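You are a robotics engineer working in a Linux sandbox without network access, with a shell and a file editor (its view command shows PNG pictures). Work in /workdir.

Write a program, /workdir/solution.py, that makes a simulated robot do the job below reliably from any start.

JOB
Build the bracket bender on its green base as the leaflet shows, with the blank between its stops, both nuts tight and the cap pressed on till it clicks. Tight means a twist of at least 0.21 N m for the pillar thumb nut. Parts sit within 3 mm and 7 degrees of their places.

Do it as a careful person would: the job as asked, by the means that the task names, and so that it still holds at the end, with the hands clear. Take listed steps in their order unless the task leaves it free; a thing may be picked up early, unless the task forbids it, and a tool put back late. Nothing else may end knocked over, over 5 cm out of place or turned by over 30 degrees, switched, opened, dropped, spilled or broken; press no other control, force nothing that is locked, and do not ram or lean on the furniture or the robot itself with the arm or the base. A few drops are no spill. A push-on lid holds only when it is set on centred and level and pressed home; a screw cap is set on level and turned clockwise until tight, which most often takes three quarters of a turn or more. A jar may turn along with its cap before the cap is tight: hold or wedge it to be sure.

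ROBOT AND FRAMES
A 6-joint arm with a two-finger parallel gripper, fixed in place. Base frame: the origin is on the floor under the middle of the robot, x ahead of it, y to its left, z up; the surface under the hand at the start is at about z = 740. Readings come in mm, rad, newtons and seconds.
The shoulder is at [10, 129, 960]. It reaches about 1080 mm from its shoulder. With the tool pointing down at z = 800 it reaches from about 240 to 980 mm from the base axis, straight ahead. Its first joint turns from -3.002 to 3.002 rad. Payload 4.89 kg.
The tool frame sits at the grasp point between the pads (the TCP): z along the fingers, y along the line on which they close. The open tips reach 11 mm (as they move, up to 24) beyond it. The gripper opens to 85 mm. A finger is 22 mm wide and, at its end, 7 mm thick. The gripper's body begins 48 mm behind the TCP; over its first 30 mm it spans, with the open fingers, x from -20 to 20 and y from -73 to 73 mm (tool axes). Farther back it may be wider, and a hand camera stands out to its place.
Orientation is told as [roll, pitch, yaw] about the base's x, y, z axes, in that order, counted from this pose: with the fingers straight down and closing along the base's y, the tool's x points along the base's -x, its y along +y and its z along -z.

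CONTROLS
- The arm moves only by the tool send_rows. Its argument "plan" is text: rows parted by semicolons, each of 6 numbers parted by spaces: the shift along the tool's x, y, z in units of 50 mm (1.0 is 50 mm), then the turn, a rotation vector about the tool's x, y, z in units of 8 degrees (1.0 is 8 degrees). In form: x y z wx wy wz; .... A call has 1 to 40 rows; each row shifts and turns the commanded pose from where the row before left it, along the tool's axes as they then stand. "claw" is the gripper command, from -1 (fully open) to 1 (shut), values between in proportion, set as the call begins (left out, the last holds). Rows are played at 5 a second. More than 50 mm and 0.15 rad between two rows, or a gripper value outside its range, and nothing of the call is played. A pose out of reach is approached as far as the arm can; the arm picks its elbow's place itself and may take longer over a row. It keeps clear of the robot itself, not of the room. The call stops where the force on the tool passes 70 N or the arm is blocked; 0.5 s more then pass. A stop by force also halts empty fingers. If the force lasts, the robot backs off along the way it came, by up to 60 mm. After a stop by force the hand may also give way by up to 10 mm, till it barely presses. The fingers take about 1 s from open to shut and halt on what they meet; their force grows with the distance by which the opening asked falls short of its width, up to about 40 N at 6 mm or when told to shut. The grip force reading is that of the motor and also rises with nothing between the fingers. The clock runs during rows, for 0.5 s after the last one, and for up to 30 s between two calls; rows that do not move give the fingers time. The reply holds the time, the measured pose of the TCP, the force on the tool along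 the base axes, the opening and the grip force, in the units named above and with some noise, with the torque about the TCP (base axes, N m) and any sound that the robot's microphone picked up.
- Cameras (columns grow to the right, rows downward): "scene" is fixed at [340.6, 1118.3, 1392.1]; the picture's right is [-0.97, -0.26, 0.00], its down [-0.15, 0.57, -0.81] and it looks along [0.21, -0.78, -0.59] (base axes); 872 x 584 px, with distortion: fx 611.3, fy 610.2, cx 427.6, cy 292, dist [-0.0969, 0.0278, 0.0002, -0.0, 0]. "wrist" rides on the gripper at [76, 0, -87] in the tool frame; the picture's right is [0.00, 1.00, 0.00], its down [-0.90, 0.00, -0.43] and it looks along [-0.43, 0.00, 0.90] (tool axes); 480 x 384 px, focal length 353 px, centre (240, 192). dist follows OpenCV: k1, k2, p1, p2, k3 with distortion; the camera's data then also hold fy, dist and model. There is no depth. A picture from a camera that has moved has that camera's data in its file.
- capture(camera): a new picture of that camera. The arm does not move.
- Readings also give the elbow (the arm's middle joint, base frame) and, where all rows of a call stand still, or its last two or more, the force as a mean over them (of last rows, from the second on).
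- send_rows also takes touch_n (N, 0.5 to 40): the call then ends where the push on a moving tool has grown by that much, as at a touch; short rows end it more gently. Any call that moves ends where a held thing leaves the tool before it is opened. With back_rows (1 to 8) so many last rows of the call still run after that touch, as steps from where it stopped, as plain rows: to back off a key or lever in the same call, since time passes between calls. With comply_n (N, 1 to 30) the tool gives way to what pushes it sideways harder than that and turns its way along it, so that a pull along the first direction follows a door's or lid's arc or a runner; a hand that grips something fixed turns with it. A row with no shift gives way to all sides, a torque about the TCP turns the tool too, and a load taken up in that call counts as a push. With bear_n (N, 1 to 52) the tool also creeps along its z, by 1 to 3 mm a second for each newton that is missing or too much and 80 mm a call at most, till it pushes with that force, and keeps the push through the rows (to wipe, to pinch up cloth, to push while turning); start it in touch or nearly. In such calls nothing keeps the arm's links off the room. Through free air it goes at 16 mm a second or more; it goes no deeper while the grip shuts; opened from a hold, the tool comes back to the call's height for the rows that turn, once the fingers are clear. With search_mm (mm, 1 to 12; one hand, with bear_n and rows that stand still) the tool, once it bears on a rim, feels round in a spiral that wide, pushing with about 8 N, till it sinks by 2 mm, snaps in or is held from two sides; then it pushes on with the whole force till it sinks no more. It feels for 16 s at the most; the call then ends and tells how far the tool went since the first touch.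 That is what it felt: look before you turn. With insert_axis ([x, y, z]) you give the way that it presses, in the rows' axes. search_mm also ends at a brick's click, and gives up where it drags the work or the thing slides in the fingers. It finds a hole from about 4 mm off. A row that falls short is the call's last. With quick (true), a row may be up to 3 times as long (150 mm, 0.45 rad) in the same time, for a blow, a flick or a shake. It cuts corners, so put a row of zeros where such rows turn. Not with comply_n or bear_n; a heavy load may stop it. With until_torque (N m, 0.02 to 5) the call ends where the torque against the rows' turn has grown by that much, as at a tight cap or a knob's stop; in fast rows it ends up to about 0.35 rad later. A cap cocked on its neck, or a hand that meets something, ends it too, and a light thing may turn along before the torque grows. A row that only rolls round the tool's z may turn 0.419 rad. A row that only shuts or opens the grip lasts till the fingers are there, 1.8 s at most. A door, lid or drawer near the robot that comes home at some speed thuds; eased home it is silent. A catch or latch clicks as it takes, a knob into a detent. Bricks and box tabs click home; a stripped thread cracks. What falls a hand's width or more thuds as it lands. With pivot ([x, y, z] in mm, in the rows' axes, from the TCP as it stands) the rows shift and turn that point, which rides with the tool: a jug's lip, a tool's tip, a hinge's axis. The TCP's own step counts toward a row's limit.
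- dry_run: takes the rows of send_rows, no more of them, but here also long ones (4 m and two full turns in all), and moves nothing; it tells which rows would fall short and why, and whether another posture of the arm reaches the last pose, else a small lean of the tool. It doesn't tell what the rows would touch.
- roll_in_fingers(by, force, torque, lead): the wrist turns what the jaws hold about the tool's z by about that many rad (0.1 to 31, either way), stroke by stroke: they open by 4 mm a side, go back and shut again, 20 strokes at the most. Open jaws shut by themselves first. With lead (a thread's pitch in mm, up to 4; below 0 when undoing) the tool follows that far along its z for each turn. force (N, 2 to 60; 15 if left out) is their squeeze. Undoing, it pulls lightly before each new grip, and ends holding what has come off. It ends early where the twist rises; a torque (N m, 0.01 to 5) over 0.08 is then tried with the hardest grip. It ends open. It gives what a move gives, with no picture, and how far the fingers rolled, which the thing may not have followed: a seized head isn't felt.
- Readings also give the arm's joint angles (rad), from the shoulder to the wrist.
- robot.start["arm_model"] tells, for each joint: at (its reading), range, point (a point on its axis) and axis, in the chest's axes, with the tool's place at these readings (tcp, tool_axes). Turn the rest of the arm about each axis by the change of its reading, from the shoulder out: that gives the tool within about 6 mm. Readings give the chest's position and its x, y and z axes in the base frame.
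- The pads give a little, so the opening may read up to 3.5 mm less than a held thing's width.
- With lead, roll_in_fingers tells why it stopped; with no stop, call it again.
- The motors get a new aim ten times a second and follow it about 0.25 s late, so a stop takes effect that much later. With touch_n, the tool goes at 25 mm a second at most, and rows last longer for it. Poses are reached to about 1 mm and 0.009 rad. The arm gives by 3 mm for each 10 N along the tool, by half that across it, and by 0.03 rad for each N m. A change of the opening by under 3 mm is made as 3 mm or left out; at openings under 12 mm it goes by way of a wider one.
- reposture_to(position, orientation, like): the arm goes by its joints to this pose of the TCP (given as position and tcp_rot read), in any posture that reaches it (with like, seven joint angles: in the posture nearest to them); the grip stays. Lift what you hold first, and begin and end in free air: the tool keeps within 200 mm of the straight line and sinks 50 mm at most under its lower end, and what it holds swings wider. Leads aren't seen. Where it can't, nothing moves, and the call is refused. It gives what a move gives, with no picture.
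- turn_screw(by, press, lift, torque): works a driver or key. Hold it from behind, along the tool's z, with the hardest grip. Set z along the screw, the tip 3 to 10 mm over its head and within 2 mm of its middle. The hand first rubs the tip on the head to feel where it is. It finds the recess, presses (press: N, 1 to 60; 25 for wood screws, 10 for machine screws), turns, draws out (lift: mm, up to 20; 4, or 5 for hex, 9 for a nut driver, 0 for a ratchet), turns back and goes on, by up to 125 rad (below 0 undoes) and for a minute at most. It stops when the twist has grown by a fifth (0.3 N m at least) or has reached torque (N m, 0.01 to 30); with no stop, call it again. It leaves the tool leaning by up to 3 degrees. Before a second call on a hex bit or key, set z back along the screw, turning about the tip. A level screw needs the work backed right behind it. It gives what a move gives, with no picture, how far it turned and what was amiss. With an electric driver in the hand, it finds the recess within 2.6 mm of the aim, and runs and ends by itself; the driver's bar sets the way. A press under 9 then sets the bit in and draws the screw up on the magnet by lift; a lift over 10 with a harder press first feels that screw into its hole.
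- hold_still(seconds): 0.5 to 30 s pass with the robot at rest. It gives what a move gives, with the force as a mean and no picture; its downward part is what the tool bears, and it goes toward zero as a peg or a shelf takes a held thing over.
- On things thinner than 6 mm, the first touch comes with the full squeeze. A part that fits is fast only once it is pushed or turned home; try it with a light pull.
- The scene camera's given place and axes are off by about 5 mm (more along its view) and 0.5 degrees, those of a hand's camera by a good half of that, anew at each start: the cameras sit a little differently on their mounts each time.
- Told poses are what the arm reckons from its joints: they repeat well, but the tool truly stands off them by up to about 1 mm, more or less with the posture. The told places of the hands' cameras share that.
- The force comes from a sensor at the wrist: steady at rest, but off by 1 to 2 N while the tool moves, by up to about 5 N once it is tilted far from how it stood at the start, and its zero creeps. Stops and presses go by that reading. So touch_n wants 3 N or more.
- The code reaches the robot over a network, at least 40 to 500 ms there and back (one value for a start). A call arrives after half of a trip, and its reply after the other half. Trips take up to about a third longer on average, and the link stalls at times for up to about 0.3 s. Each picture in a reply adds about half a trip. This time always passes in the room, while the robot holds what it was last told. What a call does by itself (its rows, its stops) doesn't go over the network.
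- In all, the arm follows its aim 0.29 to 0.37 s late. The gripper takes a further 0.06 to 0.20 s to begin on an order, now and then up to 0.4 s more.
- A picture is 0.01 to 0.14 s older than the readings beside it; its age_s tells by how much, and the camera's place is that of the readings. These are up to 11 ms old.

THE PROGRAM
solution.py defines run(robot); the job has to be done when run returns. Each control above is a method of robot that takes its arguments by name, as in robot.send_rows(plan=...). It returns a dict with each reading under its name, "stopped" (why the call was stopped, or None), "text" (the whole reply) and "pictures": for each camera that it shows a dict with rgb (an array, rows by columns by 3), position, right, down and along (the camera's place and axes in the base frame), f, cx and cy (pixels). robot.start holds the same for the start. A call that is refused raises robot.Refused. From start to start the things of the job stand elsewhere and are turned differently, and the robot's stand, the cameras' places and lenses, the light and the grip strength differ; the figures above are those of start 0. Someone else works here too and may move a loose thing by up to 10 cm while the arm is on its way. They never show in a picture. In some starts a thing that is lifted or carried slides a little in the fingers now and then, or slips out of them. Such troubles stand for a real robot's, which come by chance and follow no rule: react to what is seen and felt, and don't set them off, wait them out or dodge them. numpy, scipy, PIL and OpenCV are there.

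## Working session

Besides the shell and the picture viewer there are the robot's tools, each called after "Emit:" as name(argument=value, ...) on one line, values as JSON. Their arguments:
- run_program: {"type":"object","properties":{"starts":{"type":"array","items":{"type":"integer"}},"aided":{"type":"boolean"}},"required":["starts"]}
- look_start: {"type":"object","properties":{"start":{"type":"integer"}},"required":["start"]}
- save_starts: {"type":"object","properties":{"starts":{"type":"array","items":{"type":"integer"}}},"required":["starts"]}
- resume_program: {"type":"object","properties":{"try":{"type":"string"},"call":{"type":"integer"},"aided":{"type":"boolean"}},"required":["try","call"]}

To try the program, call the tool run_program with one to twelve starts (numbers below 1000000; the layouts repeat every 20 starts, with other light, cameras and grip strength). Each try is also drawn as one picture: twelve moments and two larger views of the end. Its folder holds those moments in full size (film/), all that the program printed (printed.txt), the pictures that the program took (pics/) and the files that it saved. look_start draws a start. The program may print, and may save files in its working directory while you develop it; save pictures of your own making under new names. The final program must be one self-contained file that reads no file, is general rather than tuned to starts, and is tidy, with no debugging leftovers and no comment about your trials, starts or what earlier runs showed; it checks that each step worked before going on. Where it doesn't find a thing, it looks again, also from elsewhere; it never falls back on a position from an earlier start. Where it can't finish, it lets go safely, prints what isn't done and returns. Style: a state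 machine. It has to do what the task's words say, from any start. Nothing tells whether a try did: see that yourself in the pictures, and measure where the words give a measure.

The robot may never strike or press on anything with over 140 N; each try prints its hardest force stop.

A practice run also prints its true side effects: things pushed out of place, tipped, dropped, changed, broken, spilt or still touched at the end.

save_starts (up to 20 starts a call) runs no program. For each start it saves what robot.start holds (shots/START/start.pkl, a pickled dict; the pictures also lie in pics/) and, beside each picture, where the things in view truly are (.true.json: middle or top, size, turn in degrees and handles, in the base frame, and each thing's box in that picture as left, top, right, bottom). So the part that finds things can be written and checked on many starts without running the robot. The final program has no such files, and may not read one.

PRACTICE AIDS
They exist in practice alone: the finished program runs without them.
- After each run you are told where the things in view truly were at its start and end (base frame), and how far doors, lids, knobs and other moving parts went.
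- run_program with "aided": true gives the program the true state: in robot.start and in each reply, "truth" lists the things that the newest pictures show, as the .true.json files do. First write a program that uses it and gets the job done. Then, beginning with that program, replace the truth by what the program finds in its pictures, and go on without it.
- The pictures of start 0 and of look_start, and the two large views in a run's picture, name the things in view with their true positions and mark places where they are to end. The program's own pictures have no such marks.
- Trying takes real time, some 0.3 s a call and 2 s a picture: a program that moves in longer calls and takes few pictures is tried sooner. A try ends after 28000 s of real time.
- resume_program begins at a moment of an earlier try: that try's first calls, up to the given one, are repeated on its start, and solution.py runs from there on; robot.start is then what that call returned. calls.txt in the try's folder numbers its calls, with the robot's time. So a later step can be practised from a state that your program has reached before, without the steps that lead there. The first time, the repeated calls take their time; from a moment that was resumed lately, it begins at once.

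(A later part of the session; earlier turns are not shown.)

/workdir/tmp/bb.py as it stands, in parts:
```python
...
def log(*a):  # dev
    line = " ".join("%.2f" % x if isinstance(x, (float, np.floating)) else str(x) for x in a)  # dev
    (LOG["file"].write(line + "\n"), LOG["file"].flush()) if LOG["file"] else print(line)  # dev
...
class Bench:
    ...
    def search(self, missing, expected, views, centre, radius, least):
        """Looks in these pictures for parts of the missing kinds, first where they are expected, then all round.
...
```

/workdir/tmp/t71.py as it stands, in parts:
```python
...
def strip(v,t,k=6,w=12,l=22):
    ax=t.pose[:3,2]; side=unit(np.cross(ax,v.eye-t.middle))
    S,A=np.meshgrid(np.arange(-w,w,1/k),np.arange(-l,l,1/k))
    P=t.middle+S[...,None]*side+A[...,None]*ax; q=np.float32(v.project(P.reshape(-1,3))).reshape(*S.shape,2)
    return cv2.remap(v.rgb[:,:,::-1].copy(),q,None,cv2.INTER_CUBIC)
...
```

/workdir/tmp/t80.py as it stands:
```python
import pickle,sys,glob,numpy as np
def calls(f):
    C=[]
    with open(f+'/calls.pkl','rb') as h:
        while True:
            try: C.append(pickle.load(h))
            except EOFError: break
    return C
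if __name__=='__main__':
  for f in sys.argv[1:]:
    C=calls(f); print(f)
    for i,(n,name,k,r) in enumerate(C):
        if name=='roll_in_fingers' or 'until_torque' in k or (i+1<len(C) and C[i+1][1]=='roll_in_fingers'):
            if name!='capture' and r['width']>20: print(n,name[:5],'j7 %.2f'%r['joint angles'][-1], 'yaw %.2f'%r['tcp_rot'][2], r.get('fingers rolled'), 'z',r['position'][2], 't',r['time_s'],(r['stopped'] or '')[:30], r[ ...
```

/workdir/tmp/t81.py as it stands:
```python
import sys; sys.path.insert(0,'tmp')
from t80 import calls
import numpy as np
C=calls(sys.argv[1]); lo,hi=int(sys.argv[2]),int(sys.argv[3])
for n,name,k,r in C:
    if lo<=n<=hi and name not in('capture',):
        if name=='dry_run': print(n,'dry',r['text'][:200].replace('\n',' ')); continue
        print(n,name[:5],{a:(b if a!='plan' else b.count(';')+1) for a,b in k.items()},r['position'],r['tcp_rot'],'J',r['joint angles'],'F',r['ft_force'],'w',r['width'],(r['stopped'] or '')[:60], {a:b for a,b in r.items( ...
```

View /workdir/tmp/a.png

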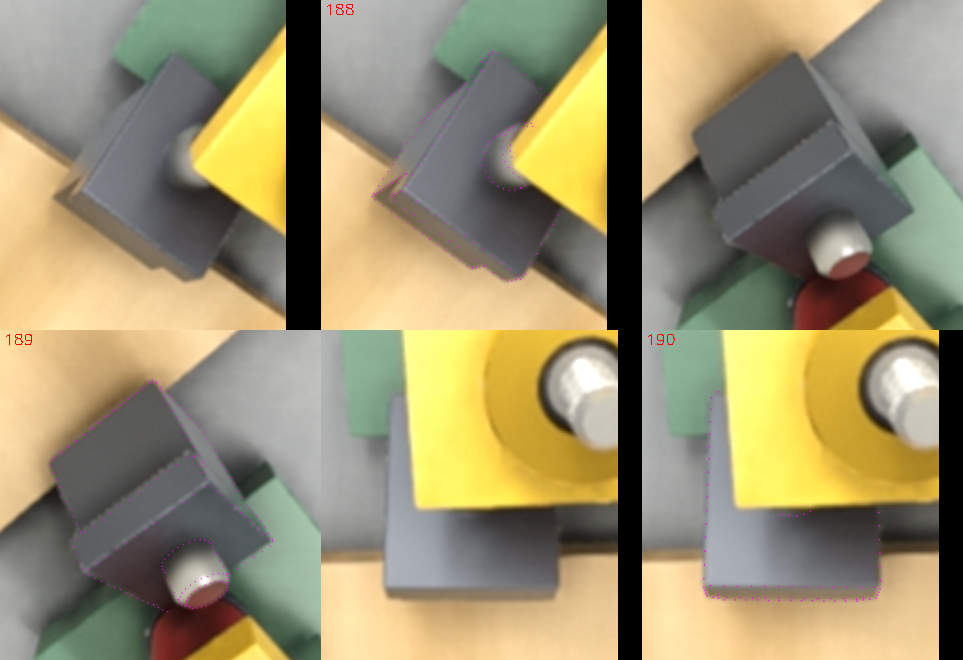

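```bash
cd /workdir && for f in runs/0{19,20,21,24}_*/log.txt; do awk -v f=$f '/^  study /{s=$0} /^  aim /{n=split($0,a," "); for(i=1;i<=n;i++) if(a[i] ~ /^Y/){sc=a[i+1]}; if(sc+0<0.36){print substr(f,6,13), $2,$3,$4,$5,$6,sc, "| study", substr(s,9,60)}}' $f; done | cut -c1-150 | uniq | head -50
```

```text
019_start72/l cap (508.8 37.3 755.2) L20.9 0.16 | study cap (509.3 37.5 755.2) L20.9 Y-2.8 0.63
020_start80/l dowel (579.3 470.9 753.1) L76.7 0.34 | study dowel (577.7 469.7 753.1) L76.7 Y-2.2 0.37
020_start80/l dowel (592.0 457.3 743.4) L90.0 0.32 | study dowel (591.9 458.9 743.4) L90.0 Y81.3 0.42
020_start81/l cap (563.2 -368.3 760.3) L2.9 0.00 | study cap (563.7 -368.4 760.3) L2.9 Y43.3 0.70
020_start88/l spring (588.0 656.9 770.9) L0.0 0.00 | study dowel (386.4 231.8 754.2) L0.0 Y-2.9 0.56
020_start99/l cap (576.9 136.3 759.8) L0.0 0.00 | study bush (649.3 65.8 758.4) L0.0 Y-152.6 0.84
021_start200/ blank (611.1 556.2 761.8) L0.0 0.30 | study stop (398.7 329.3 754.5) L0.0 Y27.8 0.73
021_start204/ washer (680.7 195.6 760.3) L0.0 0.31 | study washer (680.5 195.4 760.3) L0.0 Y-44.4 0.31
021_start207/ die (365.5 204.1 752.3) L0.0 0.34 | study die (365.6 204.2 752.3) L0.0 Y153.9 0.47
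021_start207/ nut (596.7 215.6 753.7) L90.0 0.21 | study nut (596.4 215.5 753.7) L90.0 Y119.1 0.35
021_start207/ nut (594.1 211.5 754.6) L97.9 0.30 | study nut (594.3 210.4 754.6) L97.9 Y-53.1 0.37
021_start207/ nut (594.7 207.9 753.1) L85.5 0.24 | study nut (594.8 208.0 753.1) L85.5 Y-47.8 0.31
021_start207/ cap (525.4 -118.8 759.7) L0.0 0.00 | study cap (525.5 -118.7 759.7) L0.0 Y-0.4 0.65
021_start210/ die (414.3 237.5 751.8) L0.0 0.30 | study die (414.2 237.4 751.8) L0.0 Y3.6 0.36
021_start210/ blank (415.6 569.4 761.6) L0.0 0.14 | study stop (498.4 153.8 753.5) L0.0 Y-177.6 0.50
021_start216/ blank (597.8 603.8 761.7) L0.0 0.12 | study stop (400.5 374.8 753.2) L0.0 Y-158.3 0.63
021_start218/ blank (700.8 99.8 761.5) L0.0 0.20 | study stop (485.4 -196.5 753.1) L0.0 Y-85.8 0.72
021_start218/ blank (839.3 47.5 740.6) L0.0 0.29 | study blank (839.1 47.4 740.6) L0.0 Y177.4 0.59
024_start300/ punch (583.5 194.9 767.7) L40.9 0.26 | study punch (582.9 195.1 767.7) L40.9 Y87.7 0.58
024_start300/ punch (583.4 194.7 767.7) L41.2 0.26 | study punch (583.0 195.2 767.7) L41.2 Y88.1 0.56
024_start300/ punch (583.6 195.0 768.0) L40.8 0.26 | study punch (583.0 195.0 768.0) L40.8 Y88.2 0.58
024_start300/ punch (583.6 195.1 768.1) L40.7 0.26 | study punch (583.0 195.2 768.1) L40.7 Y88.2 0.57
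024_start300/ punch (583.5 194.9 769.3) L38.6 0.19 | study punch (582.7 194.7 769.3) L38.6 Y89.2 0.52
024_start300/ punch (581.2 203.5 783.6) L7.8 0.19 | study punch (580.4 203.4 783.6) L7.8 Y84.7 0.36
024_start300/ punch (583.7 195.2 769.4) L38.6 0.18 | study punch (582.7 194.7 769.4) L38.6 Y89.1 0.52
024_start300/ punch (583.2 195.2 768.1) L41.0 0.27 | study punch (583.0 195.1 768.1) L41.0 Y88.0 0.56
024_start300/ punch (583.5 195.0 767.9) L41.2 0.25 | study punch (582.9 195.2 767.9) L41.2 Y88.2 0.58
024_start300/ punch (583.1 195.0 767.7) L41.5 0.24 | study punch (583.0 195.1 767.8) L41.5 Y87.8 0.58
024_start300/ punch (583.6 195.1 768.0) L40.8 0.27 | study punch (583.1 195.3 768.0) L40.8 Y88.3 0.56
024_start300/ punch (583.3 195.0 767.8) L40.8 0.25 | study punch (583.1 195.1 767.8) L40.8 Y88.2 0.53
024_start300/ punch (583.7 195.3 768.4) L40.4 0.26 | study punch (582.9 195.1 768.4) L40.4 Y88.7 0.58
024_start307/ spring (467.4 474.3 753.9) L90.0 0.00 | study spring (466.9 474.5 753.9) L90.0 Y161.1 0.76
```

```bash
cd /workdir && n=$(grep -n "washer 90" runs/024_start311/log.txt | head -1 | cut -d: -f1); sed -n "$n,$((n+95))p" runs/024_start311/log.txt | grep -v "\[v\|rival\|polish" | cut -c1-210
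```

```text
CHOOSE t=1196 cpu=87 call=481 washer 90.00
  plan washer (524.2 9.1 757.2) L0.0 Y-91.7 slant None open 42 room 9.04 lean 0.00 0.31 short 3.70 load [-0.    0.   19.82]
AIM t=1196 cpu=87 call=482 washer 90.00
  aim washer (525.4 8.7 757.2) L0.0 Y-91.7 0.79 (0.40 1.22 0.00 | 0.0 -0.0 -0.0)
TAKE t=1202 cpu=87 call=484 washer 90.00
  at (-0.16 0.24 -0.05 | 0.0 0.1 -0.1) 42.20
  shut 27.40 33.30 [-0.3, 0.7, 0.5]
  lifted 27.40 [-0.3, 0.4, -1.0] [-0.06, -0.03, 0.0]
BRING t=1212 cpu=87 call=488 washer 90.00
  load   0.17 [-0.17  0.03 -0.  ] [0. 0. 0.] 26.60
  load   0.29 [-0.02 -0.05 10.06] [ 0. -0.  0.] 26.60
  load * 0.46 [-0.01  0.01 -1.65] [ 0.   17.31 -0.  ] 26.60
PARK t=1218 cpu=88 call=490 washer 90.00
  load * 0.37 [-0.22  0.02 -0.  ] [ 0.  0. -0.] 26.60
  load   0.40 [ 0.    0.03 -0.91] [ 0. -0. -0.] 26.60
  load   0.37 [-0.02  0.01  0.25] [ 0.   14.78 -0.  ] 26.60
  parked True washer (369.3 362.8 745.6) L17.3 Y19.6 2.26 [0.27 0.66 0.5 ] [-0.4, 0.7, 0.4]
CHOOSE t=1235 cpu=89 call=496 washer 90.00
STUDY t=1235 cpu=89 call=496 washer 90.00
  study washer (369.7 364.8 740.2) L0.0 Y29.0 0.83
CHOOSE t=1249 cpu=89 call=502 washer 90.00
  plan washer (369.7 364.8 740.2) L0.0 Y29.0 slant None open 42 room 10.80 lean 0.00 0.31 short 0.00 load [ 0.    0.   26.11]
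AIM t=1249 cpu=90 call=503 washer 90.00
  aim washer (369.7 364.4 740.2) L0.0 Y29.0 0.84 (-0.17 -0.39 -0.00 | -0.0 -0.0 0.0)
TAKE t=1256 cpu=90 call=506 washer 90.00
  at (-0.20 0.34 0.53 | -0.3 0.0 -0.1) 42.50
  shut 0.00 26.80 [-1.1, -0.7, 6.1]
TROUBLE the fingers did not shut on the washer
RECOVER t=1266 cpu=90 call=510 washer 90.00
CHOOSE t=1270 cpu=90 call=512 washer 90.00
HUNT t=1270 cpu=90 call=512 washer 90.00
  found washer (369.4 365.5 740.9) L0.0 Y-0.0 0.67
CHOOSE t=1292 cpu=91 call=525 washer 90.00
STUDY t=1292 cpu=91 call=525 washer 90.00
  study washer (369.8 365.9 740.1) L0.0 Y-0.2 0.83
CHOOSE t=1305 cpu=92 call=530 washer 90.00
  plan washer (369.8 365.9 740.1) L0.0 Y-0.2 slant None open 42 room 10.80 lean 0.00 0.31 short 0.00 load [ 0.   0.  26.2]
AIM t=1305 cpu=92 call=531 washer 90.00
  aim washer (369.8 365.7 740.1) L0.0 Y-0.2 0.83 (-0.01 -0.22 -0.00 | 0.0 -0.0 0.0)
TAKE t=1311 cpu=92 call=534 washer 90.00
  at (0.24 0.05 0.00 | -0.2 -0.1 0.2) 42.20
  shut 0.00 18.10 [0.0, 1.3, 0.7]
TROUBLE the fingers did not shut on the washer
RECOVER t=1321 cpu=92 call=538 washer 90.00
CHOOSE t=1324 cpu=92 call=540 washer 90.00
HUNT t=1324 cpu=92 call=540 washer 90.00
  found washer (369.2 366.8 741.0) L0.0 Y-0.0 0.69
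CHOOSE t=1347 cpu=94 call=553 washer 90.00
STUDY t=1347 cpu=94 call=553 washer 90.00
  study washer (369.4 366.9 740.4) L0.0 Y-0.2 0.83
CHOOSE t=1359 cpu=94 call=558 washer 90.00
  plan washer (369.4 366.9 740.4) L0.0 Y-0.2 slant None open 42 room 10.80 lean 0.00 0.31 short 0.00 load [ 0.    0.   25.93]
AIM t=1359 cpu=94 call=559 washer 90.00
  aim washer (369.9 366.8 740.4) L0.0 Y-0.2 0.84 (0.46 -0.11 -0.00 | 0.0 -0.0 0.0)
TAKE t=1366 cpu=94 call=562 washer 90.00
  at (0.11 0.12 -0.50 | -0.1 0.0 -0.1) 42.20
  shut 0.00 24.00 [-1.1, 0.1, 4.1]
TROUBLE the fingers did not shut on the washer
RECOVER t=1375 cpu=94 call=566 washer 90.00
CHOOSE t=1379 cpu=94 call=568 washer 90.00
HUNT t=1379 cpu=94 call=568 washer 90.00
```

```bash
cd /workdir && cat src/20_kit.py; python tmp/t81.py runs/024_start311 504 510 | cut -c1-230
```

```text
# ---------------------------------------------------------------- drawings

TABLE_Z = 740.0
BOARD_TOP = 8.8
PILLAR_X, DOWEL_X, STOP_X = 90.0, 40.0, 61.4
SHOULDER, PILLAR_TOP = 70.0, 90.0
BOTH = (-1, 1)
LARGE = 30.0  # the size from which a part has edges enough to be told at a glance


class Kind:
    """A kind of thing: its drawing, its colour, and how it rests and is held.

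    band: the heights between which the pads hold it; widths: its width along its y and x;
    period: the turn after which it looks the same; rests: the leans at which it can lie;
    offsets: where along its x the pads may hold it.
    """

    def __init__(self, name, colour, shape, band=None, widths=(), period=0.0, rests=(0,), offsets=(0,)):
        self.name, self.colour, self.shape = name, colour, shape
        self.band, self.widths, self.period, self.rests = band, widths, period, np.radians(rests)
        self.offsets, self.height = offsets, shape.high[2]

    def at(self, pose):
        return Thing(self.shape, pose, self)


def ring(outer, bore, height):
    return Shape([Round(outer, 0, height)], [Round(bore, 0, height)])


def pillar(x):
    return turned([(6.9, 0), (6.9, SHOULDER - 1.6), (5.8, SHOULDER), (4, SHOULDER),
                   (4, PILLAR_TOP - 1.2), (3, PILLAR_TOP)], x)


def board(*fixtures):
    return [slab(250, 230, 0, BOARD_TOP), block(-125, 125, 107, 115, BOARD_TOP, 24), *fixtures]


def peg(x, y, radius, height):
    return Round(radius, BOARD_TOP, BOARD_TOP + height, x=x, y=y)


BASE = Kind("base", "green",
            Shape([slab(229.6, 91.8, -18, 0), *pillar(-PILLAR_X), *pillar(PILLAR_X)],
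                  [Round(4.1, -12, 0, x=s * DOWEL_X) for s in BOTH]), period=np.pi)
DIE_BOARD = Kind("die board", "wood", Shape(
    board(block(-2, 54, -88, -66, BOARD_TOP, 23), block(66, 116, -88, -66, BOARD_TOP, 21.3),
          block(14, 22, -22, 18, BOARD_TOP, 20.8), block(74, 82, -22, 18, BOARD_TOP, 20.8),
          peg(-98, -62.5, 10.5, 8), peg(-46, -62.5, 10.5, 8), peg(-85, 7, 5.5, 11), peg(-85, 65, 5.5, 11)),
    [Round(r, BOARD_TOP, 23, x=x, y=-77) for r, x in ((4.4, 9), (4.4, 43), (3.5, 76), (3.5, 106))]),
    period=2 * np.pi)
PUNCH_BOARD = Kind("punch board", "wood", Shape(
    board(block(-60, -51, 41, 102, BOARD_TOP, 16.8), block(51, 60, 41, 102, BOARD_TOP, 16.8),
          peg(-14, -75, 6, 11), peg(-14, -3, 6, 11), peg(42, -75, 9, 8), peg(42, -3, 9, 8))), period=2 * np.pi)
LETTERING = Shape([block(-42, 42, 33, 42, 0, 0.1), block(-42, 42, -42, -33, 0, 0.1)])  # on one side of the base
LEAFLET = Kind("leaflet", "steel", Shape([slab(297, 418, 0, 2)]), period=np.pi, rests=[-62])

DOWEL = Kind("dowel", "steel", Shape(turned([(2.9, 0), (4, 1.4), (4, 28.6), (2.9, 30)])),
             (17, 30), [8], rests=[0, 90])
DIE = Kind("die", "steel",
           Shape([slab(136, 56, 0, 24)],
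                 [slab(32.4, 56, 8.8, 24, (42.8, 56))] + [Round(4.3, 0, 24, x=s * DOWEL_X) for s in BOTH]
                 + [Round(3.1, 11, 24, x=s * STOP_X) for s in BOTH]),
           (9, 24), [56], np.pi, rests=[0, 90, 180], offsets=[-28, 28])
STOP = Kind("stop", "brass", Shape(turned([(1.8, 0), (3, 1.5), (3, 12), (3.9, 12), (3.9, 25.2), (2.8, 27)])),
            (15, 27), [7.8], rests=[0, 90, 180])
BLANK = Kind("blank", "steel",
             Shape([Prism([(57, -23.6), (57, 23.6), (16, 27), (-16, 27),
                           (-57, 23.6), (-57, -23.6), (-16, -27), (16, -27)], 0, 1.5)],
                   [block(s * 15 - 0.3, s * 15 + 0.3, -27, 27, 1.2, 1.5) for s in BOTH]),
             (-5, 3), [54], np.pi)
SEAT = Kind("spring seat", "dark", ring(15.9, 7.6, 4.8), (-4.5, 4.8), [32])
SPRING = Kind("spring", "red",
              Shape(turned([(13.3, 0), (14.4, 1.2), (14.4, 43.4), (13.3, 44.6)]), [Round(7.4, 0, 44.6)]),
              (28, 44.6), [28.8], rests=[0, 90])
PLATE = Kind("plate", "brass",
             Shape([slab(219.8, 54, 0, 11.8)], [slab(29.6, 36.6, 0, 11.8)]
                   + [Round(11.3, 0, 11.8, x=s * PILLAR_X) for s in BOTH]),
             (-1, 11.8), [54], np.pi, offsets=[0, -28, 28])
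BUSH = Kind("bush", "brass",
            Shape(turned([(9.3, 0), (10.8, 2.2), (10.8, 12), (15, 12), (15, 19.5)]), [Round(7.2, 0, 19.5)]),
            (13, 19.5), [30], rests=[0, 66, 90, 180])
PUNCH = Kind("punch", "dark",
             Shape([slab(24, 31, 0, 2.5, (28.8, 35.6)), slab(28.8, 35.6, 2.5, 33), slab(43.8, 35.6, 33, 42.2),
                    *turned([(6.8, 42.2), (6.8, 52.6), (5.6, 54)])]),
             (34.2, 42.2), [35.6, 43.8], np.pi, rests=[0, 82])
WASHER = Kind("washer", "steel", ring(13.9, 4.3, 3.6), (-4, 3.6), [28])
NUT = Kind("nut", "dark", Shape([Round(8.4, 0, 4.1), Round(13.8, 4.1, 17.5)], [Round(4.1, 0, 17.5)]),
           (6, 17.5), [28], rests=[0, 90, 180])
CAP = Kind("cap", "dark", Shape(turned([(14.8, 0), (14.8, 17), (9, 20.5)]), [Round(7, 0, 12)]),
           (4, 17), [29.6], rests=[0, 90, 180])
EITHER_WAY_UP = (DOWEL, SEAT, SPRING, WASHER)

# Where each board offers its parts: the foot's place in the board's frame.
HOMES = {
    DIE_BOARD: [(DIE, 48, 66, BOARD_TOP), (BLANK, 48, -2, 20.8), (SEAT, -98, -62.5, 16.8), (SEAT, -46, -62.5, 16.8),
                (SPRING, -85, 7, BOARD_TOP), (SPRING, -85, 65, BOARD_TOP), (STOP, 76, -77, 9.4), (STOP, 106, -77, 9.4),
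                (DOWEL, 9, -77, 9.2), (DOWEL, 43, -77, 9.2)],
    PUNCH_BOARD: [(PLATE, 0, 71.5, 16.8), (WASHER, 42, -75, 16.8), (WASHER, 42, -3, 16.8),
                  (PUNCH, -85, -3, BOARD_TOP), (BUSH, -14, -75, BOARD_TOP), (BUSH, -14, -3, BOARD_TOP),
                  (NUT, 98, -75, BOARD_TOP), (NUT, 98, -3, BOARD_TOP), (CAP, -85, -75, BOARD_TOP)],
}

# The hand, in the tool frame; a finger's frame is at its tip, on the pad's face.
FINGER = Shape([block(-11, 11, 0, 7, -37, 0), block(-8, 8, 7, 13.5, -37, -7),
                block(-14, 14, 0, 16, -60, -35), block(-14, 14, 16, 40, -75, -41)])
PALM = Shape([slab(40, 128, -100, -48), Round(39, -200, -92), block(-55, -30, -22, 22, -127, -86),
              block(35, 100, -14, 14, -135, -86)])
OPEN_PADS = Shape([block(10.7, 11, 44.15, 49.4, -26.4, 7.6), block(10.7, 11, -49.4, -44.15, -26.4, 7.6)])
EYE, GAZE = np.array([76.3, 0, -86.7]), np.array([-0.36, 0, 0.933])


def tip_reach(width):
    """How far the finger tips stand beyond the TCP at this opening."""
    return np.interp(width, [0, 9, 17, 30, 42.5, 64, 85.3], [24.4, 24.7, 24.7, 23.9, 22.9, 18.4, 11.1])


def finger_poses(width):
    return [turn(z=side) @ shift(0, width / 2, tip_reach(width)) for side in (0, np.pi)]

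504 send_ {'plan': 2} [375.8, 370.0, 894.1] [-0.002, -0.002, 0.89] J [0.586, 0.143, 0.0, 2.101, 2.248, 1.573, -0.304] F [-0.1, 0.7, -0.4] w 85.1  {"joints allow a turn about the tool's z of": [3.316, -2.618]}
505 send_ {'plan': 12, 'claw': -0.6941176470588235} [369.9, 364.0, 826.0] [-0.002, 0.005, 0.466] J [0.583, 0.264, 0.0, 2.187, 2.443, 1.573, 0.115] F [-0.2, 1.1, 0.3] w 72.5  {"joints allow a turn about the tool's z of": [2.793, -3
507 send_ {'plan': 6, 'claw': 0.0117647058823529} [370.2, 364.5, 801.2] [0.006, 0.0, 0.471] J [0.579, 0.318, 0.0, 2.21, 2.529, 1.566, 0.108] F [-0.5, 0.8, 0.0] w 42.5  {"joints allow a turn about the tool's z of": [2.793, -3.142]}
508 send_ {'plan': 16, 'touch_n': 6} [370.1, 364.4, 762.2] [0.004, 0.0, 0.471] J [0.579, 0.417, 0.0, 2.227, 2.646, 1.567, 0.108] F [-0.1, 1.4, 1.8] w 42.5  {"joints allow a turn about the tool's z of": [2.793, -3.142]}
509 send_ {'plan': 1} [369.8, 364.3, 765.3] [0.006, 0.0, 0.471] J [0.579, 0.408, 0.0, 2.227, 2.635, 1.566, 0.108] F [0.0, 1.1, -0.1] w 42.5  {"joints allow a turn about the tool's z of": [2.793, -3.142]}
510 send_ {'plan': 1, 'claw': 1.0} [370.0, 364.1, 767.7] [0.004, 0.0, 0.471] J [0.579, 0.403, 0.0, 2.225, 2.628, 1.567, 0.108] F [-1.1, -0.7, 6.1] w 0.0  {"joints allow a turn about the tool's z of": [2.793, -3.142]}
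```

```bash
cd /workdir && for f in runs/0{17,18,19,20,21,22,23,24}_*/log.txt; do awk -v f=$f '/^  plan (washer|seat) /{p=$0} /^  (at|floor) /{at=$0} /^  shut /{ if(p!=""){print substr(f,6,13), substr(p,8,48), "|", at, $0}; p=""}' $f; done | awk '$4+0<756.0 || $5+0>758.9 || $5+0<755' | grep -v " 75[67]\.[0-9])" | cut -c1-200 | grep washer | head -40; grep -c . runs/024_start311/log.txt; grep "TROUBLE" runs/024_start311/log.txt | uniq -c
```

```text
017_start69/l washer (599.3 57.8 758.5) L0.0 Y-95.6 tilt 0.00  |   at (-0.04 -0.13 -0.09 | 0.4 -0.1 -0.3) 41.70   shut 27.70 19.80 [-0.3, 0.6, 0.5]
017_start69/l washer (527.3 57.8 758.4) L0.0 Y-94.6 tilt 0.00  |   at (-0.14 0.35 0.28 | 0.1 -0.2 -0.3) 41.70   shut 28.10 20.10 [-0.5, 0.4, 0.7]
018_start60/l washer (600.4 8.1 759.0) L0.0 Y-92.1 slant None  |   at (-0.22 0.45 0.17 | 0.1 0.1 -0.3) 42.40   shut 27.20 35.90 [-0.4, -0.5, 1.1]
018_start60/l washer (528.5 8.1 758.5) L0.0 Y-90.6 slant None  |   at (0.43 0.17 1.01 | 0.2 0.0 -0.1) 42.00   shut 27.60 35.20 [-0.3, -0.9, 0.0]
018_start60/l washer (601.7 415.6 838.4) L2.5 Y39.0 slant None |   at (-0.05 -0.05 0.32 | 0.2 0.0 -0.4) 42.00   shut 28.00 35.80 [-0.4, -0.4, 0.4]
018_start61/l washer (647.9 -481.3 758.7) L0.0 Y-92.3 slant No |   at (0.28 -0.42 0.20 | -0.0 0.0 -0.2) 42.20   shut 26.70 39.50 [0.5, 0.9, 0.8]
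018_start61/l washer (575.8 -480.0 758.6) L0.0 Y-93.0 slant No |   at (-0.58 -0.08 0.63 | 0.1 0.0 0.1) 41.90   shut 27.10 39.60 [0.9, 1.0, 0.7]
018_start62/l washer (597.6 7.8 759.1) L0.0 Y-96.8 slant None  |   at (-0.09 0.03 0.87 | 0.2 0.0 -0.2) 42.40   shut 27.30 43.20 [0.2, 0.3, 0.1]
018_start62/l washer (525.6 7.6 759.2) L0.0 Y-95.0 slant None  |   at (0.33 0.03 0.90 | -0.0 0.1 0.1) 42.40   shut 27.50 43.10 [0.0, 0.0, -0.1]
018_start64/l washer (730.7 246.8 760.0) L0.0 Y-47.8 slant Non |   at (0.47 -0.11 0.67 | -0.0 0.2 0.1) 42.40   shut 27.60 30.30 [-0.3, -0.4, 0.8]
018_start64/l washer (680.5 195.0 759.9) L0.0 Y-46.9 slant Non |   at (0.77 -0.38 0.01 | -0.0 0.1 -0.0) 42.40   shut 28.00 30.80 [-0.2, -0.1, 1.1]
018_start66/l washer (597.2 -91.5 758.6) L0.0 Y-93.4 slant Non |   at (-0.30 0.70 0.17 | -0.0 0.1 -0.2) 42.50   shut 28.10 31.50 [-0.9, 0.7, 0.8]
018_start66/l washer (525.2 -91.5 758.3) L0.0 Y-94.1 slant Non |   at (-0.21 -0.22 0.96 | 0.1 -0.2 -0.1) 41.40   shut 28.10 32.20 [-0.8, -0.5, 1.4]
018_start71/l washer (597.6 7.2 759.4) L0.0 Y-93.9 slant None  |   at (0.16 -0.13 0.42 | 0.0 -0.2 0.3) 41.60   shut 27.20 24.50 [-0.6, 0.4, 0.8]
018_start71/l washer (525.6 7.2 759.1) L0.0 Y-93.1 slant None  |   at (0.03 -0.12 0.46 | 0.2 0.0 -0.3) 42.40   shut 27.20 25.20 [-0.5, 0.8, 0.4]
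018_start74/l washer (648.8 8.5 758.0) L0.0 Y-89.2 slant None  |   at (0.17 -0.22 0.14 | 0.2 0.0 0.0) 41.50   shut 27.60 23.50 [0.3, 0.5, 0.6]
018_start74/l washer (576.8 8.5 758.1) L0.0 Y-89.3 slant None  |   at (0.14 0.22 0.54 | -0.0 -0.1 -0.1) 41.50   shut 27.60 24.20 [0.8, 0.1, 0.2]
018_start75/l washer (597.6 -42.7 758.8) L0.0 Y-91.8 slant Non |   at (-0.16 -0.35 0.02 | 0.0 0.2 -0.3) 41.60   shut 26.80 26.50 [-0.1, -0.5, 0.4]
018_start75/l washer (525.4 -42.8 758.9) L0.0 Y-92.2 slant Non |   at (0.70 -0.04 -0.17 | 0.2 0.0 0.0) 42.50   shut 27.50 26.60 [0.0, -1.0, 0.5]
018_start79/l washer (647.0 7.4 759.4) L0.0 Y-91.6 slant None  |   at (0.04 0.16 0.07 | -0.0 0.1 0.2) 41.60   shut 27.20 27.20 [-0.4, -0.9, 0.8]
018_start79/l washer (574.9 7.4 759.5) L0.0 Y-90.4 slant None  |   at (0.26 -0.39 0.04 | 0.1 -0.2 -0.1) 42.40   shut 27.60 27.20 [-0.4, -1.0, 1.3]
019_start62/l washer (597.9 7.5 759.4) L0.0 Y-91.1 slant None  |   at (-0.51 -0.22 0.14 | -0.0 0.1 -0.3) 42.40   shut 26.70 43.00 [-0.1, 0.1, -0.4]
019_start62/l washer (525.9 7.5 759.4) L0.0 Y-91.2 slant None  |   at (-0.43 0.43 0.74 | -0.0 -0.2 -0.1) 42.10   shut 26.70 43.00 [-0.2, 0.3, -0.2]
019_start72/l washer (597.5 -139.8 759.1) L0.0 Y-93.0 slant No |   at (0.39 0.37 0.55 | 0.1 -0.1 0.4) 41.50   shut 28.00 27.10 [0.6, 0.1, 2.0]
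019_start72/l washer (525.7 -140.0 758.7) L0.0 Y-91.8 slant No |   at (-0.26 0.26 0.27 | -0.0 -0.1 0.0) 41.50   shut 27.50 26.90 [0.0, -0.3, 0.4]
019_start76/l washer (599.1 58.3 758.5) L0.0 Y-93.6 slant None |   at (-0.56 0.09 0.47 | 0.2 -0.2 0.2) 42.30   shut 26.70 35.70 [-0.4, 0.8, 0.4]
019_start76/l washer (527.1 58.3 758.3) L0.0 Y-94.6 slant None |   at (0.33 0.08 0.02 | 0.1 -0.2 -0.0) 42.00   shut 27.60 36.00 [-0.3, 0.6, 0.3]
019_start83/l washer (643.0 -287.2 758.9) L0.0 Y-90.6 slant No |   at (0.06 -0.38 0.74 | 0.3 -0.1 0.0) 42.50   shut 27.50 40.90 [-0.4, -0.6, 0.2]
019_start83/l washer (571.2 -285.7 758.8) L0.0 Y-91.4 slant No |   at (0.19 0.02 0.77 | 0.1 0.1 0.3) 42.50   shut 26.80 40.80 [-0.2, -0.4, -0.3]
019_start85/l washer (703.2 -235.3 758.8) L0.0 Y-95.2 slant No |   at (0.28 -0.23 0.79 | 0.0 0.3 0.1) 42.40   shut 27.60 35.80 [-0.5, 1.0, 0.2]
019_start85/l washer (631.4 -229.6 758.6) L0.0 Y-96.0 slant No |   at (-0.19 0.08 0.67 | 0.2 -0.1 0.2) 42.40   shut 28.00 35.70 [0.2, 0.8, 0.5]
019_start89/l washer (598.9 58.3 759.3) L0.0 Y-92.0 slant None |   at (-0.17 0.09 0.12 | -0.0 -0.2 -0.3) 42.50   shut 27.90 36.40 [-0.3, 0.1, 0.8]
019_start89/l washer (527.0 58.3 759.2) L0.0 Y-92.9 slant None |   at (-0.75 0.36 0.65 | 0.1 0.0 -0.2) 42.50   shut 27.50 37.20 [0.4, -0.5, 0.8]
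019_start90/l washer (801.1 194.2 759.1) L0.0 Y-37.5 slant Non |   at (-0.49 -0.29 0.66 | 0.2 -0.3 0.3) 41.60   shut 27.30 22.70 [-0.1, 0.0, 0.0]
019_start90/l washer (752.3 140.9 759.2) L0.0 Y-42.7 slant Non |   at (0.01 -0.21 0.06 | 0.1 0.0 -0.1) 42.30   shut 26.90 23.00 [-0.3, -0.6, -0.1]
019_start98/l washer (697.6 -443.3 760.0) L0.0 Y-91.6 slant No |   at (0.08 0.61 -0.03 | -0.2 0.0 0.1) 42.40   shut 27.30 33.00 [-0.4, 0.1, 0.3]
019_start98/l washer (625.6 -443.2 759.8) L0.0 Y-91.6 slant No |   at (-0.71 0.62 0.46 | -0.1 0.0 0.1) 42.10   shut 27.30 32.70 [-0.6, 0.0, 0.8]
020_start81/l washer (648.9 -481.1 759.5) L0.0 Y-91.3 slant No |   at (-0.02 0.47 0.58 | 0.1 -0.3 -0.1) 41.60   shut 27.60 23.90 [-0.1, -0.2, 0.4]
020_start81/l washer (576.8 -479.9 759.5) L0.0 Y-91.3 slant No |   at (0.19 0.22 0.06 | 0.1 0.0 -0.0) 42.40   shut 27.60 24.20 [0.1, 0.4, 0.9]
020_start86/l washer (523.3 -92.0 758.1) L0.0 Y-90.0 slant Non |   at (-0.21 -0.30 0.17 | 0.2 0.2 -0.1) 42.30   shut 27.60 45.20 [1.0, 0.3, 0.2]
920
      1 TROUBLE the fingers did not shut on the stop
      1 TROUBLE the arm did not arrive (stopped in row 7: the held thing left the tool)
      1 TROUBLE the stop is not where it was
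      3 TROUBLE the fingers did not shut on the washer
      4 TROUBLE there is no room to grip the washer
      2 TROUBLE the fingers did not shut on the washer
      2 TROUBLE there is no room to grip the washer
      1 TROUBLE the fingers did not shut on the washer
      1 TROUBLE there is no room to grip the washer
```

```bash
cd /workdir && cat > tmp/flat.py <<'E'
import glob,re,sys
for f in sorted(glob.glob('runs/0[12]*_*/log.txt')):
    if int(f[5:8])<17: continue
    L=open(f).read().split('\n'); p=None; ex=[]
    for l in L:
        m=re.match(r'  plan (washer|spring seat|blank|nut|stop|dowel) \((\S+) (\S+) (\S+)\) L(\S+)',l)
        if l.startswith('  plan'): p=None
        if m: p=m; ex=[]; sl=l
        if p and l.startswith('  floor'): ex.append(l.strip())
        if p and l.startswith('  shut'):
            z=float(p[4]); k=p[1]; L_=float(p[5])
            odd={'washer':z<755 or z>761,'spring seat':z<755 or z>761,'blank':z<758}.get(k, False) or (k in('stop','dowel') and L_>60)
            if odd and k in sys.argv[1:]: print(f[5:17],k,p[2],p[3],z,'L',L_,re.search('open \S+',sl)[0],re.search('lean \S+',sl)[0],ex,l.strip())
            p=None
E
python tmp/flat.py washer "spring seat" blank; python tmp/flat.py stop dowel | awk '{print}' | cut -c1-170 | tail -42
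```

```text
018_start60/ washer 601.7 415.6 838.4 L 2.5 open 42 lean 2.54 [] shut 28.00 35.80 [-0.4, -0.4, 0.4]
021_start200 spring seat 579.1 509.0 752.0 L 0.0 open 46 lean 0.00 [] shut 31.30 29.20 [0.5, -0.2, 0.2]
021_start200 washer 399.6 329.1 742.9 L 7.4 open 42 lean 7.41 [] shut 0.00 18.80 [-2.3, -1.1, 6.9]
021_start200 washer 400.9 329.4 742.0 L 0.0 open 42 lean 0.00 [] shut 27.90 29.20 [-0.4, -0.7, -0.1]
021_start203 spring seat 607.1 114.1 742.3 L 0.0 open 46 lean 0.00 [] shut 31.10 38.40 [-0.7, -0.3, 0.3]
021_start210 blank 399.1 643.8 750.2 L 0.0 open 68 lean 0.00 [] shut 0.00 26.00 [-1.9, -2.6, 9.2]
021_start210 blank 399.5 644.1 750.3 L 0.0 open 68 lean 0.00 ['floor (0.32 0.13 4.51 | -0.0 -0.2 -0.2)'] shut 0.00 26.50 [-2.0, -2.8, 10.8]
021_start210 blank 400.0 644.6 749.9 L 0.0 open 68 lean 0.00 [] shut 0.00 25.50 [-1.8, -2.4, 10.5]
021_start210 blank 400.0 645.5 750.3 L 0.0 open 68 lean 0.00 ['floor (-0.07 0.48 4.66 | -0.1 -0.1 0.1)'] shut 0.00 26.00 [-0.8, -1.9, 9.7]
021_start210 blank 400.2 645.0 750.1 L 0.0 open 68 lean 0.00 ['floor (-0.18 -0.15 4.77 | -0.0 0.0 -0.0)'] shut 0.00 25.50 [-0.3, -0.9, 1.2]
021_start210 blank 400.4 645.8 750.3 L 0.0 open 68 lean 0.00 [] shut 0.00 25.80 [-1.5, -2.4, 9.0]
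021_start210 blank 401.4 646.6 749.8 L 0.0 open 68 lean 0.00 [] shut 0.00 25.60 [0.0, -0.9, 2.1]
021_start210 washer 716.5 275.7 750.0 L 0.0 open 42 lean 0.00 [] shut 28.00 35.70 [-0.4, -1.1, 0.2]
021_start214 spring seat 621.7 554.1 750.8 L 0.0 open 41 lean 0.00 [] shut 31.50 24.80 [0.0, 0.3, 1.0]
021_start218 blank 828.2 -173.4 742.0 L 0.0 open 68 lean 0.00 [] shut 0.00 18.10 [0.1, 1.1, 3.2]
021_start218 blank 825.7 -223.9 741.8 L 0.0 open 68 lean 0.00 [] shut 0.00 18.30 [-0.3, 1.9, 4.8]
021_start218 blank 825.8 -224.4 741.8 L 0.0 open 68 lean 0.00 [] shut 0.00 11.90 [0.5, 2.2, 4.7]
021_start218 blank 825.5 -226.2 742.4 L 0.0 open 63 lean 0.00 [] shut 0.00 17.40 [-0.3, 1.2, 3.4]
021_start218 blank 825.5 -224.7 742.5 L 0.0 open 68 lean 0.00 [] shut 0.00 18.30 [0.8, 1.0, 3.4]
021_start218 blank 825.5 -223.6 742.3 L 0.0 open 68 lean 0.00 [] shut 0.00 18.60 [0.6, 1.0, 4.3]
024_start311 washer 369.7 364.8 740.2 L 0.0 open 42 lean 0.00 [] shut 0.00 26.80 [-1.1, -0.7, 6.1]
024_start311 washer 369.8 365.9 740.1 L 0.0 open 42 lean 0.00 [] shut 0.00 18.10 [0.0, 1.3, 0.7]
024_start311 washer 369.4 366.9 740.4 L 0.0 open 42 lean 0.00 [] shut 0.00 24.00 [-1.1, 0.1, 4.1]
024_start311 washer 370.2 366.7 740.1 L 0.0 open 42 lean 0.00 [] shut 0.00 24.20 [-1.9, 0.3, 6.9]
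024_start311 washer 369.7 368.2 740.2 L 0.0 open 42 lean 0.00 [] shut 0.00 24.00 [-0.5, 0.8, 4.2]
024_start311 washer 369.4 368.9 740.3 L 0.0 open 42 lean 0.00 [] shut 0.00 24.20 [-0.4, 0.2, 3.4]
021_start200 dowel 607.5 461.0 744.2 L 90.0 open 13 lean 0.00 [] shut 8.10 28.60 [0.3, -0.1, -0.1]
021_start200 dowel 585.1 480.7 753.4 L 90.0 open 13 lean 45.00 [] shut 7.80 29.00 [-0.7, -1.5, 1.7]
021_start200 dowel 398.5 327.5 745.3 L 90.0 open 22 lean 45.00 [] shut 7.10 28.50 [2.4, 0.9, -0.8]
021_start200 stop 535.6 451.4 744.6 L 90.0 open 21.80 lean 0.00 [] shut 7.80 28.90 [0.9, 0.0, -0.3]
021_start200 stop 399.5 329.8 744.9 L 90.0 open 21.80 lean 45.00 [] shut 7.80 29.10 [-1.0, -2.0, 0.9]
021_start201 dowel 689.1 297.9 744.1 L 90.0 open 22 lean 35.00 [] shut 7.60 21.00 [-0.6, -1.2, 0.9]
021_start203 dowel 591.7 166.0 752.8 L 90.0 open 22 lean 35.00 [] shut 0.00 30.10 [-0.2, 1.6, -0.6]
021_start203 dowel 592.4 167.0 749.7 L 102.4 open 17 lean 44.16 [] shut 7.90 39.20 [-2.4, -2.5, 0.0]
021_start204 stop 450.1 480.1 743.9 L 90.0 open 21.80 lean 45.00 ['floor (0.94 -0.72 1.05 | 0.1 0.0 0.0)'] shut 8.10 38.10 [-0.1, 0.4, 1.4]
021_start207 stop 416.7 76.5 744.6 L 90.0 open 21.80 lean 45.00 [] shut 8.10 23.40 [2.4, 1.4, 4.0]
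021_start207 stop 598.6 213.3 744.5 L 90.0 open 41.00 lean 11.46 [] shut 0.00 12.80 [0.3, 0.3, 0.0]
021_start209 stop 527.4 512.3 744.1 L 90.0 open 41.00 lean 0.00 [] shut 27.20 37.10 [0.5, -0.6, -0.8]
021_start209 stop 392.3 357.5 743.0 L 90.0 open 21.80 lean 45.00 ['floor (0.19 0.04 2.28 | 0.2 0.1 -0.3)'] shut 7.60 36.20 [1.2, -1.9, -2.5]
021_start210 stop 487.2 440.2 762.1 L 90.0 open 21.80 lean 0.00 [] shut 7.70 35.60 [-0.4, -0.7, 0.0]
021_start210 stop 500.2 152.9 743.7 L 90.0 open 21.80 lean 35.00 [] shut 7.70 36.10 [-0.3, 0.1, -1.1]
021_start212 stop 544.2 350.4 753.2 L 90.0 open 41.00 lean 0.00 [] shut 27.20 44.80 [0.0, -0.5, 1.3]
021_start212 stop 400.0 176.0 743.9 L 90.0 open 21.80 lean 45.00 [] shut 7.60 45.00 [-0.4, -2.1, 0.7]
021_start214 dowel 563.5 454.5 743.4 L 90.0 open 22 lean 45.00 [] shut 7.60 25.10 [0.5, 0.6, -0.4]
021_start216 stop 553.8 535.0 752.9 L 90.0 open 21.80 lean 0.00 [] shut 7.20 33.90 [0.0, -0.3, 1.8]
021_start216 stop 401.0 377.2 743.7 L 90.0 open 21.80 lean 45.00 [] shut 7.70 33.90 [0.2, -0.6, -1.1]
021_start216 stop 368.4 325.1 744.1 L 90.0 open 21.80 lean 45.00 [] shut 8.00 34.00 [-0.6, -0.5, 0.1]
021_start218 dowel 737.7 -70.2 743.4 L 90.0 open 22 lean 45.00 ['floor (-0.09 0.16 1.66 | 0.1 0.1 -0.1)'] shut 8.00 23.20 [0.9, -0.4, -1.3]
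021_start218 stop 707.4 -32.5 743.8 L 90.0 open 21.80 lean 45.00 ['floor (0.16 -0.56 2.52 | 0.1 -0.1 -0.0)'] shut 8.00 22.70 [-0.2, 0.3, -0.3]
022_start216 dowel 617.4 678.2 752.1 L 90.0 open 13 lean 0.00 [] shut 7.70 34.10 [-0.1, -0.1, 0.4]
022_start216 dowel 400.5 375.2 743.8 L 90.0 open 22 lean 45.00 [] shut 7.70 33.60 [-0.2, 0.1, -0.5]
022_start216 dowel 410.3 379.5 743.6 L 90.0 open 22 lean 45.00 ['floor (-0.12 0.23 2.19 | -0.0 0.1 -0.1)'] shut 7.70 34.00 [-0.6, -0.4, -0.8]
023_start210 dowel 490.4 506.2 743.6 L 92.4 open 44.00 lean 11.46 [] shut 0.00 25.50 [-0.8, 0.7, 8.8]
023_start210 dowel 488.4 498.7 743.8 L 90.0 open 13 lean 0.00 [] shut 7.70 35.80 [-0.1, -0.4, -0.6]
023_start210 dowel 442.0 265.1 743.7 L 90.0 open 22 lean 45.00 [] shut 7.70 35.60 [0.7, -1.0, -1.4]
024_start300 dowel 595.5 461.0 745.8 L 94.8 open 22 lean 4.81 [] shut 7.70 21.60 [0.7, 0.5, -0.3]
024_start300 dowel 556.5 541.9 751.8 L 90.0 open 44.00 lean 0.00 [] shut 29.90 22.20 [-0.3, 0.9, 0.8]
024_start300 dowel 403.2 328.5 743.5 L 90.0 open 22 lean 45.00 ['floor (0.52 0.87 1.51 | -0.1 -0.1 0.1)'] shut 7.70 22.10 [0.9, -0.2, 0.4]
024_start300 dowel 418.4 332.0 744.2 L 90.0 open 22 lean 45.00 [] shut 7.70 22.30 [0.4, 0.8, -0.4]
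024_start300 stop 537.4 450.4 743.3 L 90.0 open 21.80 lean 0.00 [] shut 7.70 22.30 [-0.6, 0.0, 1.4]
024_start300 stop 400.9 326.6 743.2 L 90.0 open 21.80 lean 35.00 ['floor (0.19 0.05 2.04 | 0.1 0.1 -0.2)'] shut 7.70 21.80 [0.6, -1.2, 1.6]
024_start311 stop 543.5 473.7 743.0 L 90.0 open 21.80 lean 0.00 [] shut 0.00 24.40 [-0.6, 0.3, 1.5]
024_start311 stop 542.2 473.8 742.5 L 90.0 open 21.80 lean 0.00 [] shut 7.80 33.50 [-0.5, 0.1, 0.6]
024_start311 stop 445.0 409.4 743.2 L 90.0 open 21.80 lean 45.00 [] shut 7.80 33.40 [-0.1, 0.9, -0.7]
024_start314 dowel 563.3 455.2 744.5 L 90.0 open 22 lean 45.00 [] shut 7.60 34.90 [0.5, 0.2, 0.4]
024_start316 stop 552.1 534.8 753.6 L 90.0 open 21.80 lean 0.00 [] shut 7.60 21.30 [-0.2, -0.1, 0.3]
024_start316 stop 399.5 376.0 744.0 L 90.0 open 21.80 lean 45.00 ['floor (-0.10 -0.02 2.15 | -0.0 0.1 0.2)'] shut 0.00 16.00 [0.1, -1.1, -1.1]
024_start316 stop 424.3 448.4 744.3 L 90.0 open 21.80 lean 45.00 [] shut 7.60 22.00 [0.1, -1.4, -0.9]/workdir/tmp/flat.py:13: SyntaxWarning: invalid escape sequence '\S'
  if odd and k in sys.argv[1:]: print(f[5:17],k,p[2],p[3],z,'L',L_,re.search('open \S+',sl)[0],re.search('lean \S+',sl)[0],ex,l.strip())
/workdir/tmp/flat.py:13: SyntaxWarning: invalid escape sequence '\S'
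  if odd and k in sys.argv[1:]: print(f[5:17],k,p[2],p[3],z,'L',L_,re.search('open \S+',sl)[0],re.search('lean \S+',sl)[0],ex,l.strip())
/workdir/tmp/flat.py:13: SyntaxWarning: invalid escape sequence '\S'
  if odd and k in sys.argv[1:]: print(f[5:17],k,p[2],p[3],z,'L',L_,re.search('open \S+',sl)[0],re.search('lean \S+',sl)[0],ex,l.strip())
/workdir/tmp/flat.py:13: SyntaxWarning: invalid escape sequence '\S'
  if odd and k in sys.argv[1:]: print(f[5:17],k,p[2],p[3],z,'L',L_,re.search('open \S+',sl)[0],re.search('lean \S+',sl)[0],ex,l.strip())
```

```bash
cd /workdir && grep -l "seek base 0.2\|seek base 0.19" runs/0*/log.txt; sed -n '362,380p;575,590p' runs/024_start300/log.txt | cut -c1-170; grep -h "^  base" runs/024_*/log.txt | cut -c1-100
```

```text
runs/019_start93/log.txt
  at (-0.53 0.22 -0.80 | 0.2 -0.2 -0.3) 21.90
  shut 7.70 21.80 [-0.1, -0.2, 0.8]
  lifted 7.70 [0.6, 0.3, -0.3] [-0.04, 0.09, -0.02]
BRING t=900 cpu=147 call=327 stop -61.40
  load * 0.47 [-0.21 -0.02 -0.  ] [-0.  0. -0.] 7.70
  load   0.47 [-0.   -0.02 -0.39] [-0. -0. -0.] 7.70
  load   0.51 [0.   0.03 2.34] [ -0.   -19.17  -0.  ] 7.70
  [v095 load]
  stack 0.40 (-0.06 0.35 -0.01 | -0.0 -0.0 0.2) far 0.48 (-1.07 0.40 -0.01 | -0.0 -0.0 0.2)
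TROUBLE the base is not where it was
RECOVER t=904 cpu=148 call=329 stop -61.40
  seek base 0.59 (-0.49 0.12 0.00 | -0.0 -0.0 0.1)
  [v096 seek]
BRING t=914 cpu=148 call=332 stop -61.40
  load * 0.47 [-0.09 -0.01 -0.  ] [ 0. -0. -0.] 7.70
  load   0.48 [ 0.   -0.01 -0.2 ] [ 0.   -0.01  0.  ] 7.70
  load   0.45 [-0.    0.02  3.13] [ -0.   -18.72  -0.  ] 7.70
  [v097 load]
  stack 0.50 (-0.34 0.50 -0.00 | 0.0 -0.0 0.0) far 0.50 (-0.25 0.80 -0.00 | -0.0 -0.0 0.1)
  shut 25.70 22.10 [-0.5, 0.7, 1.3]
  lifted 25.70 [0.8, -0.1, -1.1] [-0.01, 0.12, 0.0]
BRING t=1313 cpu=162 call=486 spring -90.00
  load   0.23 [0.21 0.   0.  ] [ 0.   -0.01 -0.  ] 25.70
  load * 0.34 [-0.    0.04  1.04] [0.02 0.   0.  ] 25.70
  load   0.28 [0.01 0.03 1.33] [ 0.01 -0.8   0.  ] 25.70
  [v126 load]
  stack 0.39 (-0.23 0.60 0.01 | 0.0 0.0 0.0) far 0.50 (-0.35 1.46 0.01 | -0.0 -0.0 -0.0)
TROUBLE the base is not where it was
RECOVER t=1318 cpu=162 call=488 spring -90.00
  load * 0.35 [-0.17  0.04  0.  ] [ 0.02 -0.01 -0.  ] 25.70
  load   0.33 [-0.01  0.05 -0.2 ] [ 0.02 -0.01 -0.  ] 25.70
  load   0.31 [-0.    0.01 -0.11] [ 0.01 -1.    0.  ] 25.70
  [v127 load]
  parked True spring (402.2 327.6 762.5) L0.0 Y13.8 0.00 [ 0.01  0.19 -0.83] [0.9, -0.7, -0.1]
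REVIEW t=1337 cpu=163 call=495 spring -90.00
  base base (600.9 324.8 794.2) L0.3 Y90.3 740.18
  base base (649.5 -173.6 793.9) L0.1 Y90.2 739.89
  base base (526.3 453.5 794.0) L0.2 Y39.4 740.03
  base base (595.6 240.4 793.6) L0.1 Y47.5 739.64
  base base (600.9 75.6 793.8) L0.0 Y90.1 739.82
  base base (592.1 355.6 793.8) L0.2 Y41.2 739.77
  base base (609.3 357.5 793.7) L0.3 Y169.7 739.71
  base base (599.5 174.4 794.1) L0.1 Y89.6 740.11
  base base (650.9 324.2 794.9) L0.2 Y89.5 740.90
  base base (583.6 256.3 794.2) L0.1 Y136.7 740.21
  base base (598.9 375.2 794.0) L0.1 Y89.8 740.03
  base base (660.4 254.5 793.7) L0.1 Y5.8 739.72
```

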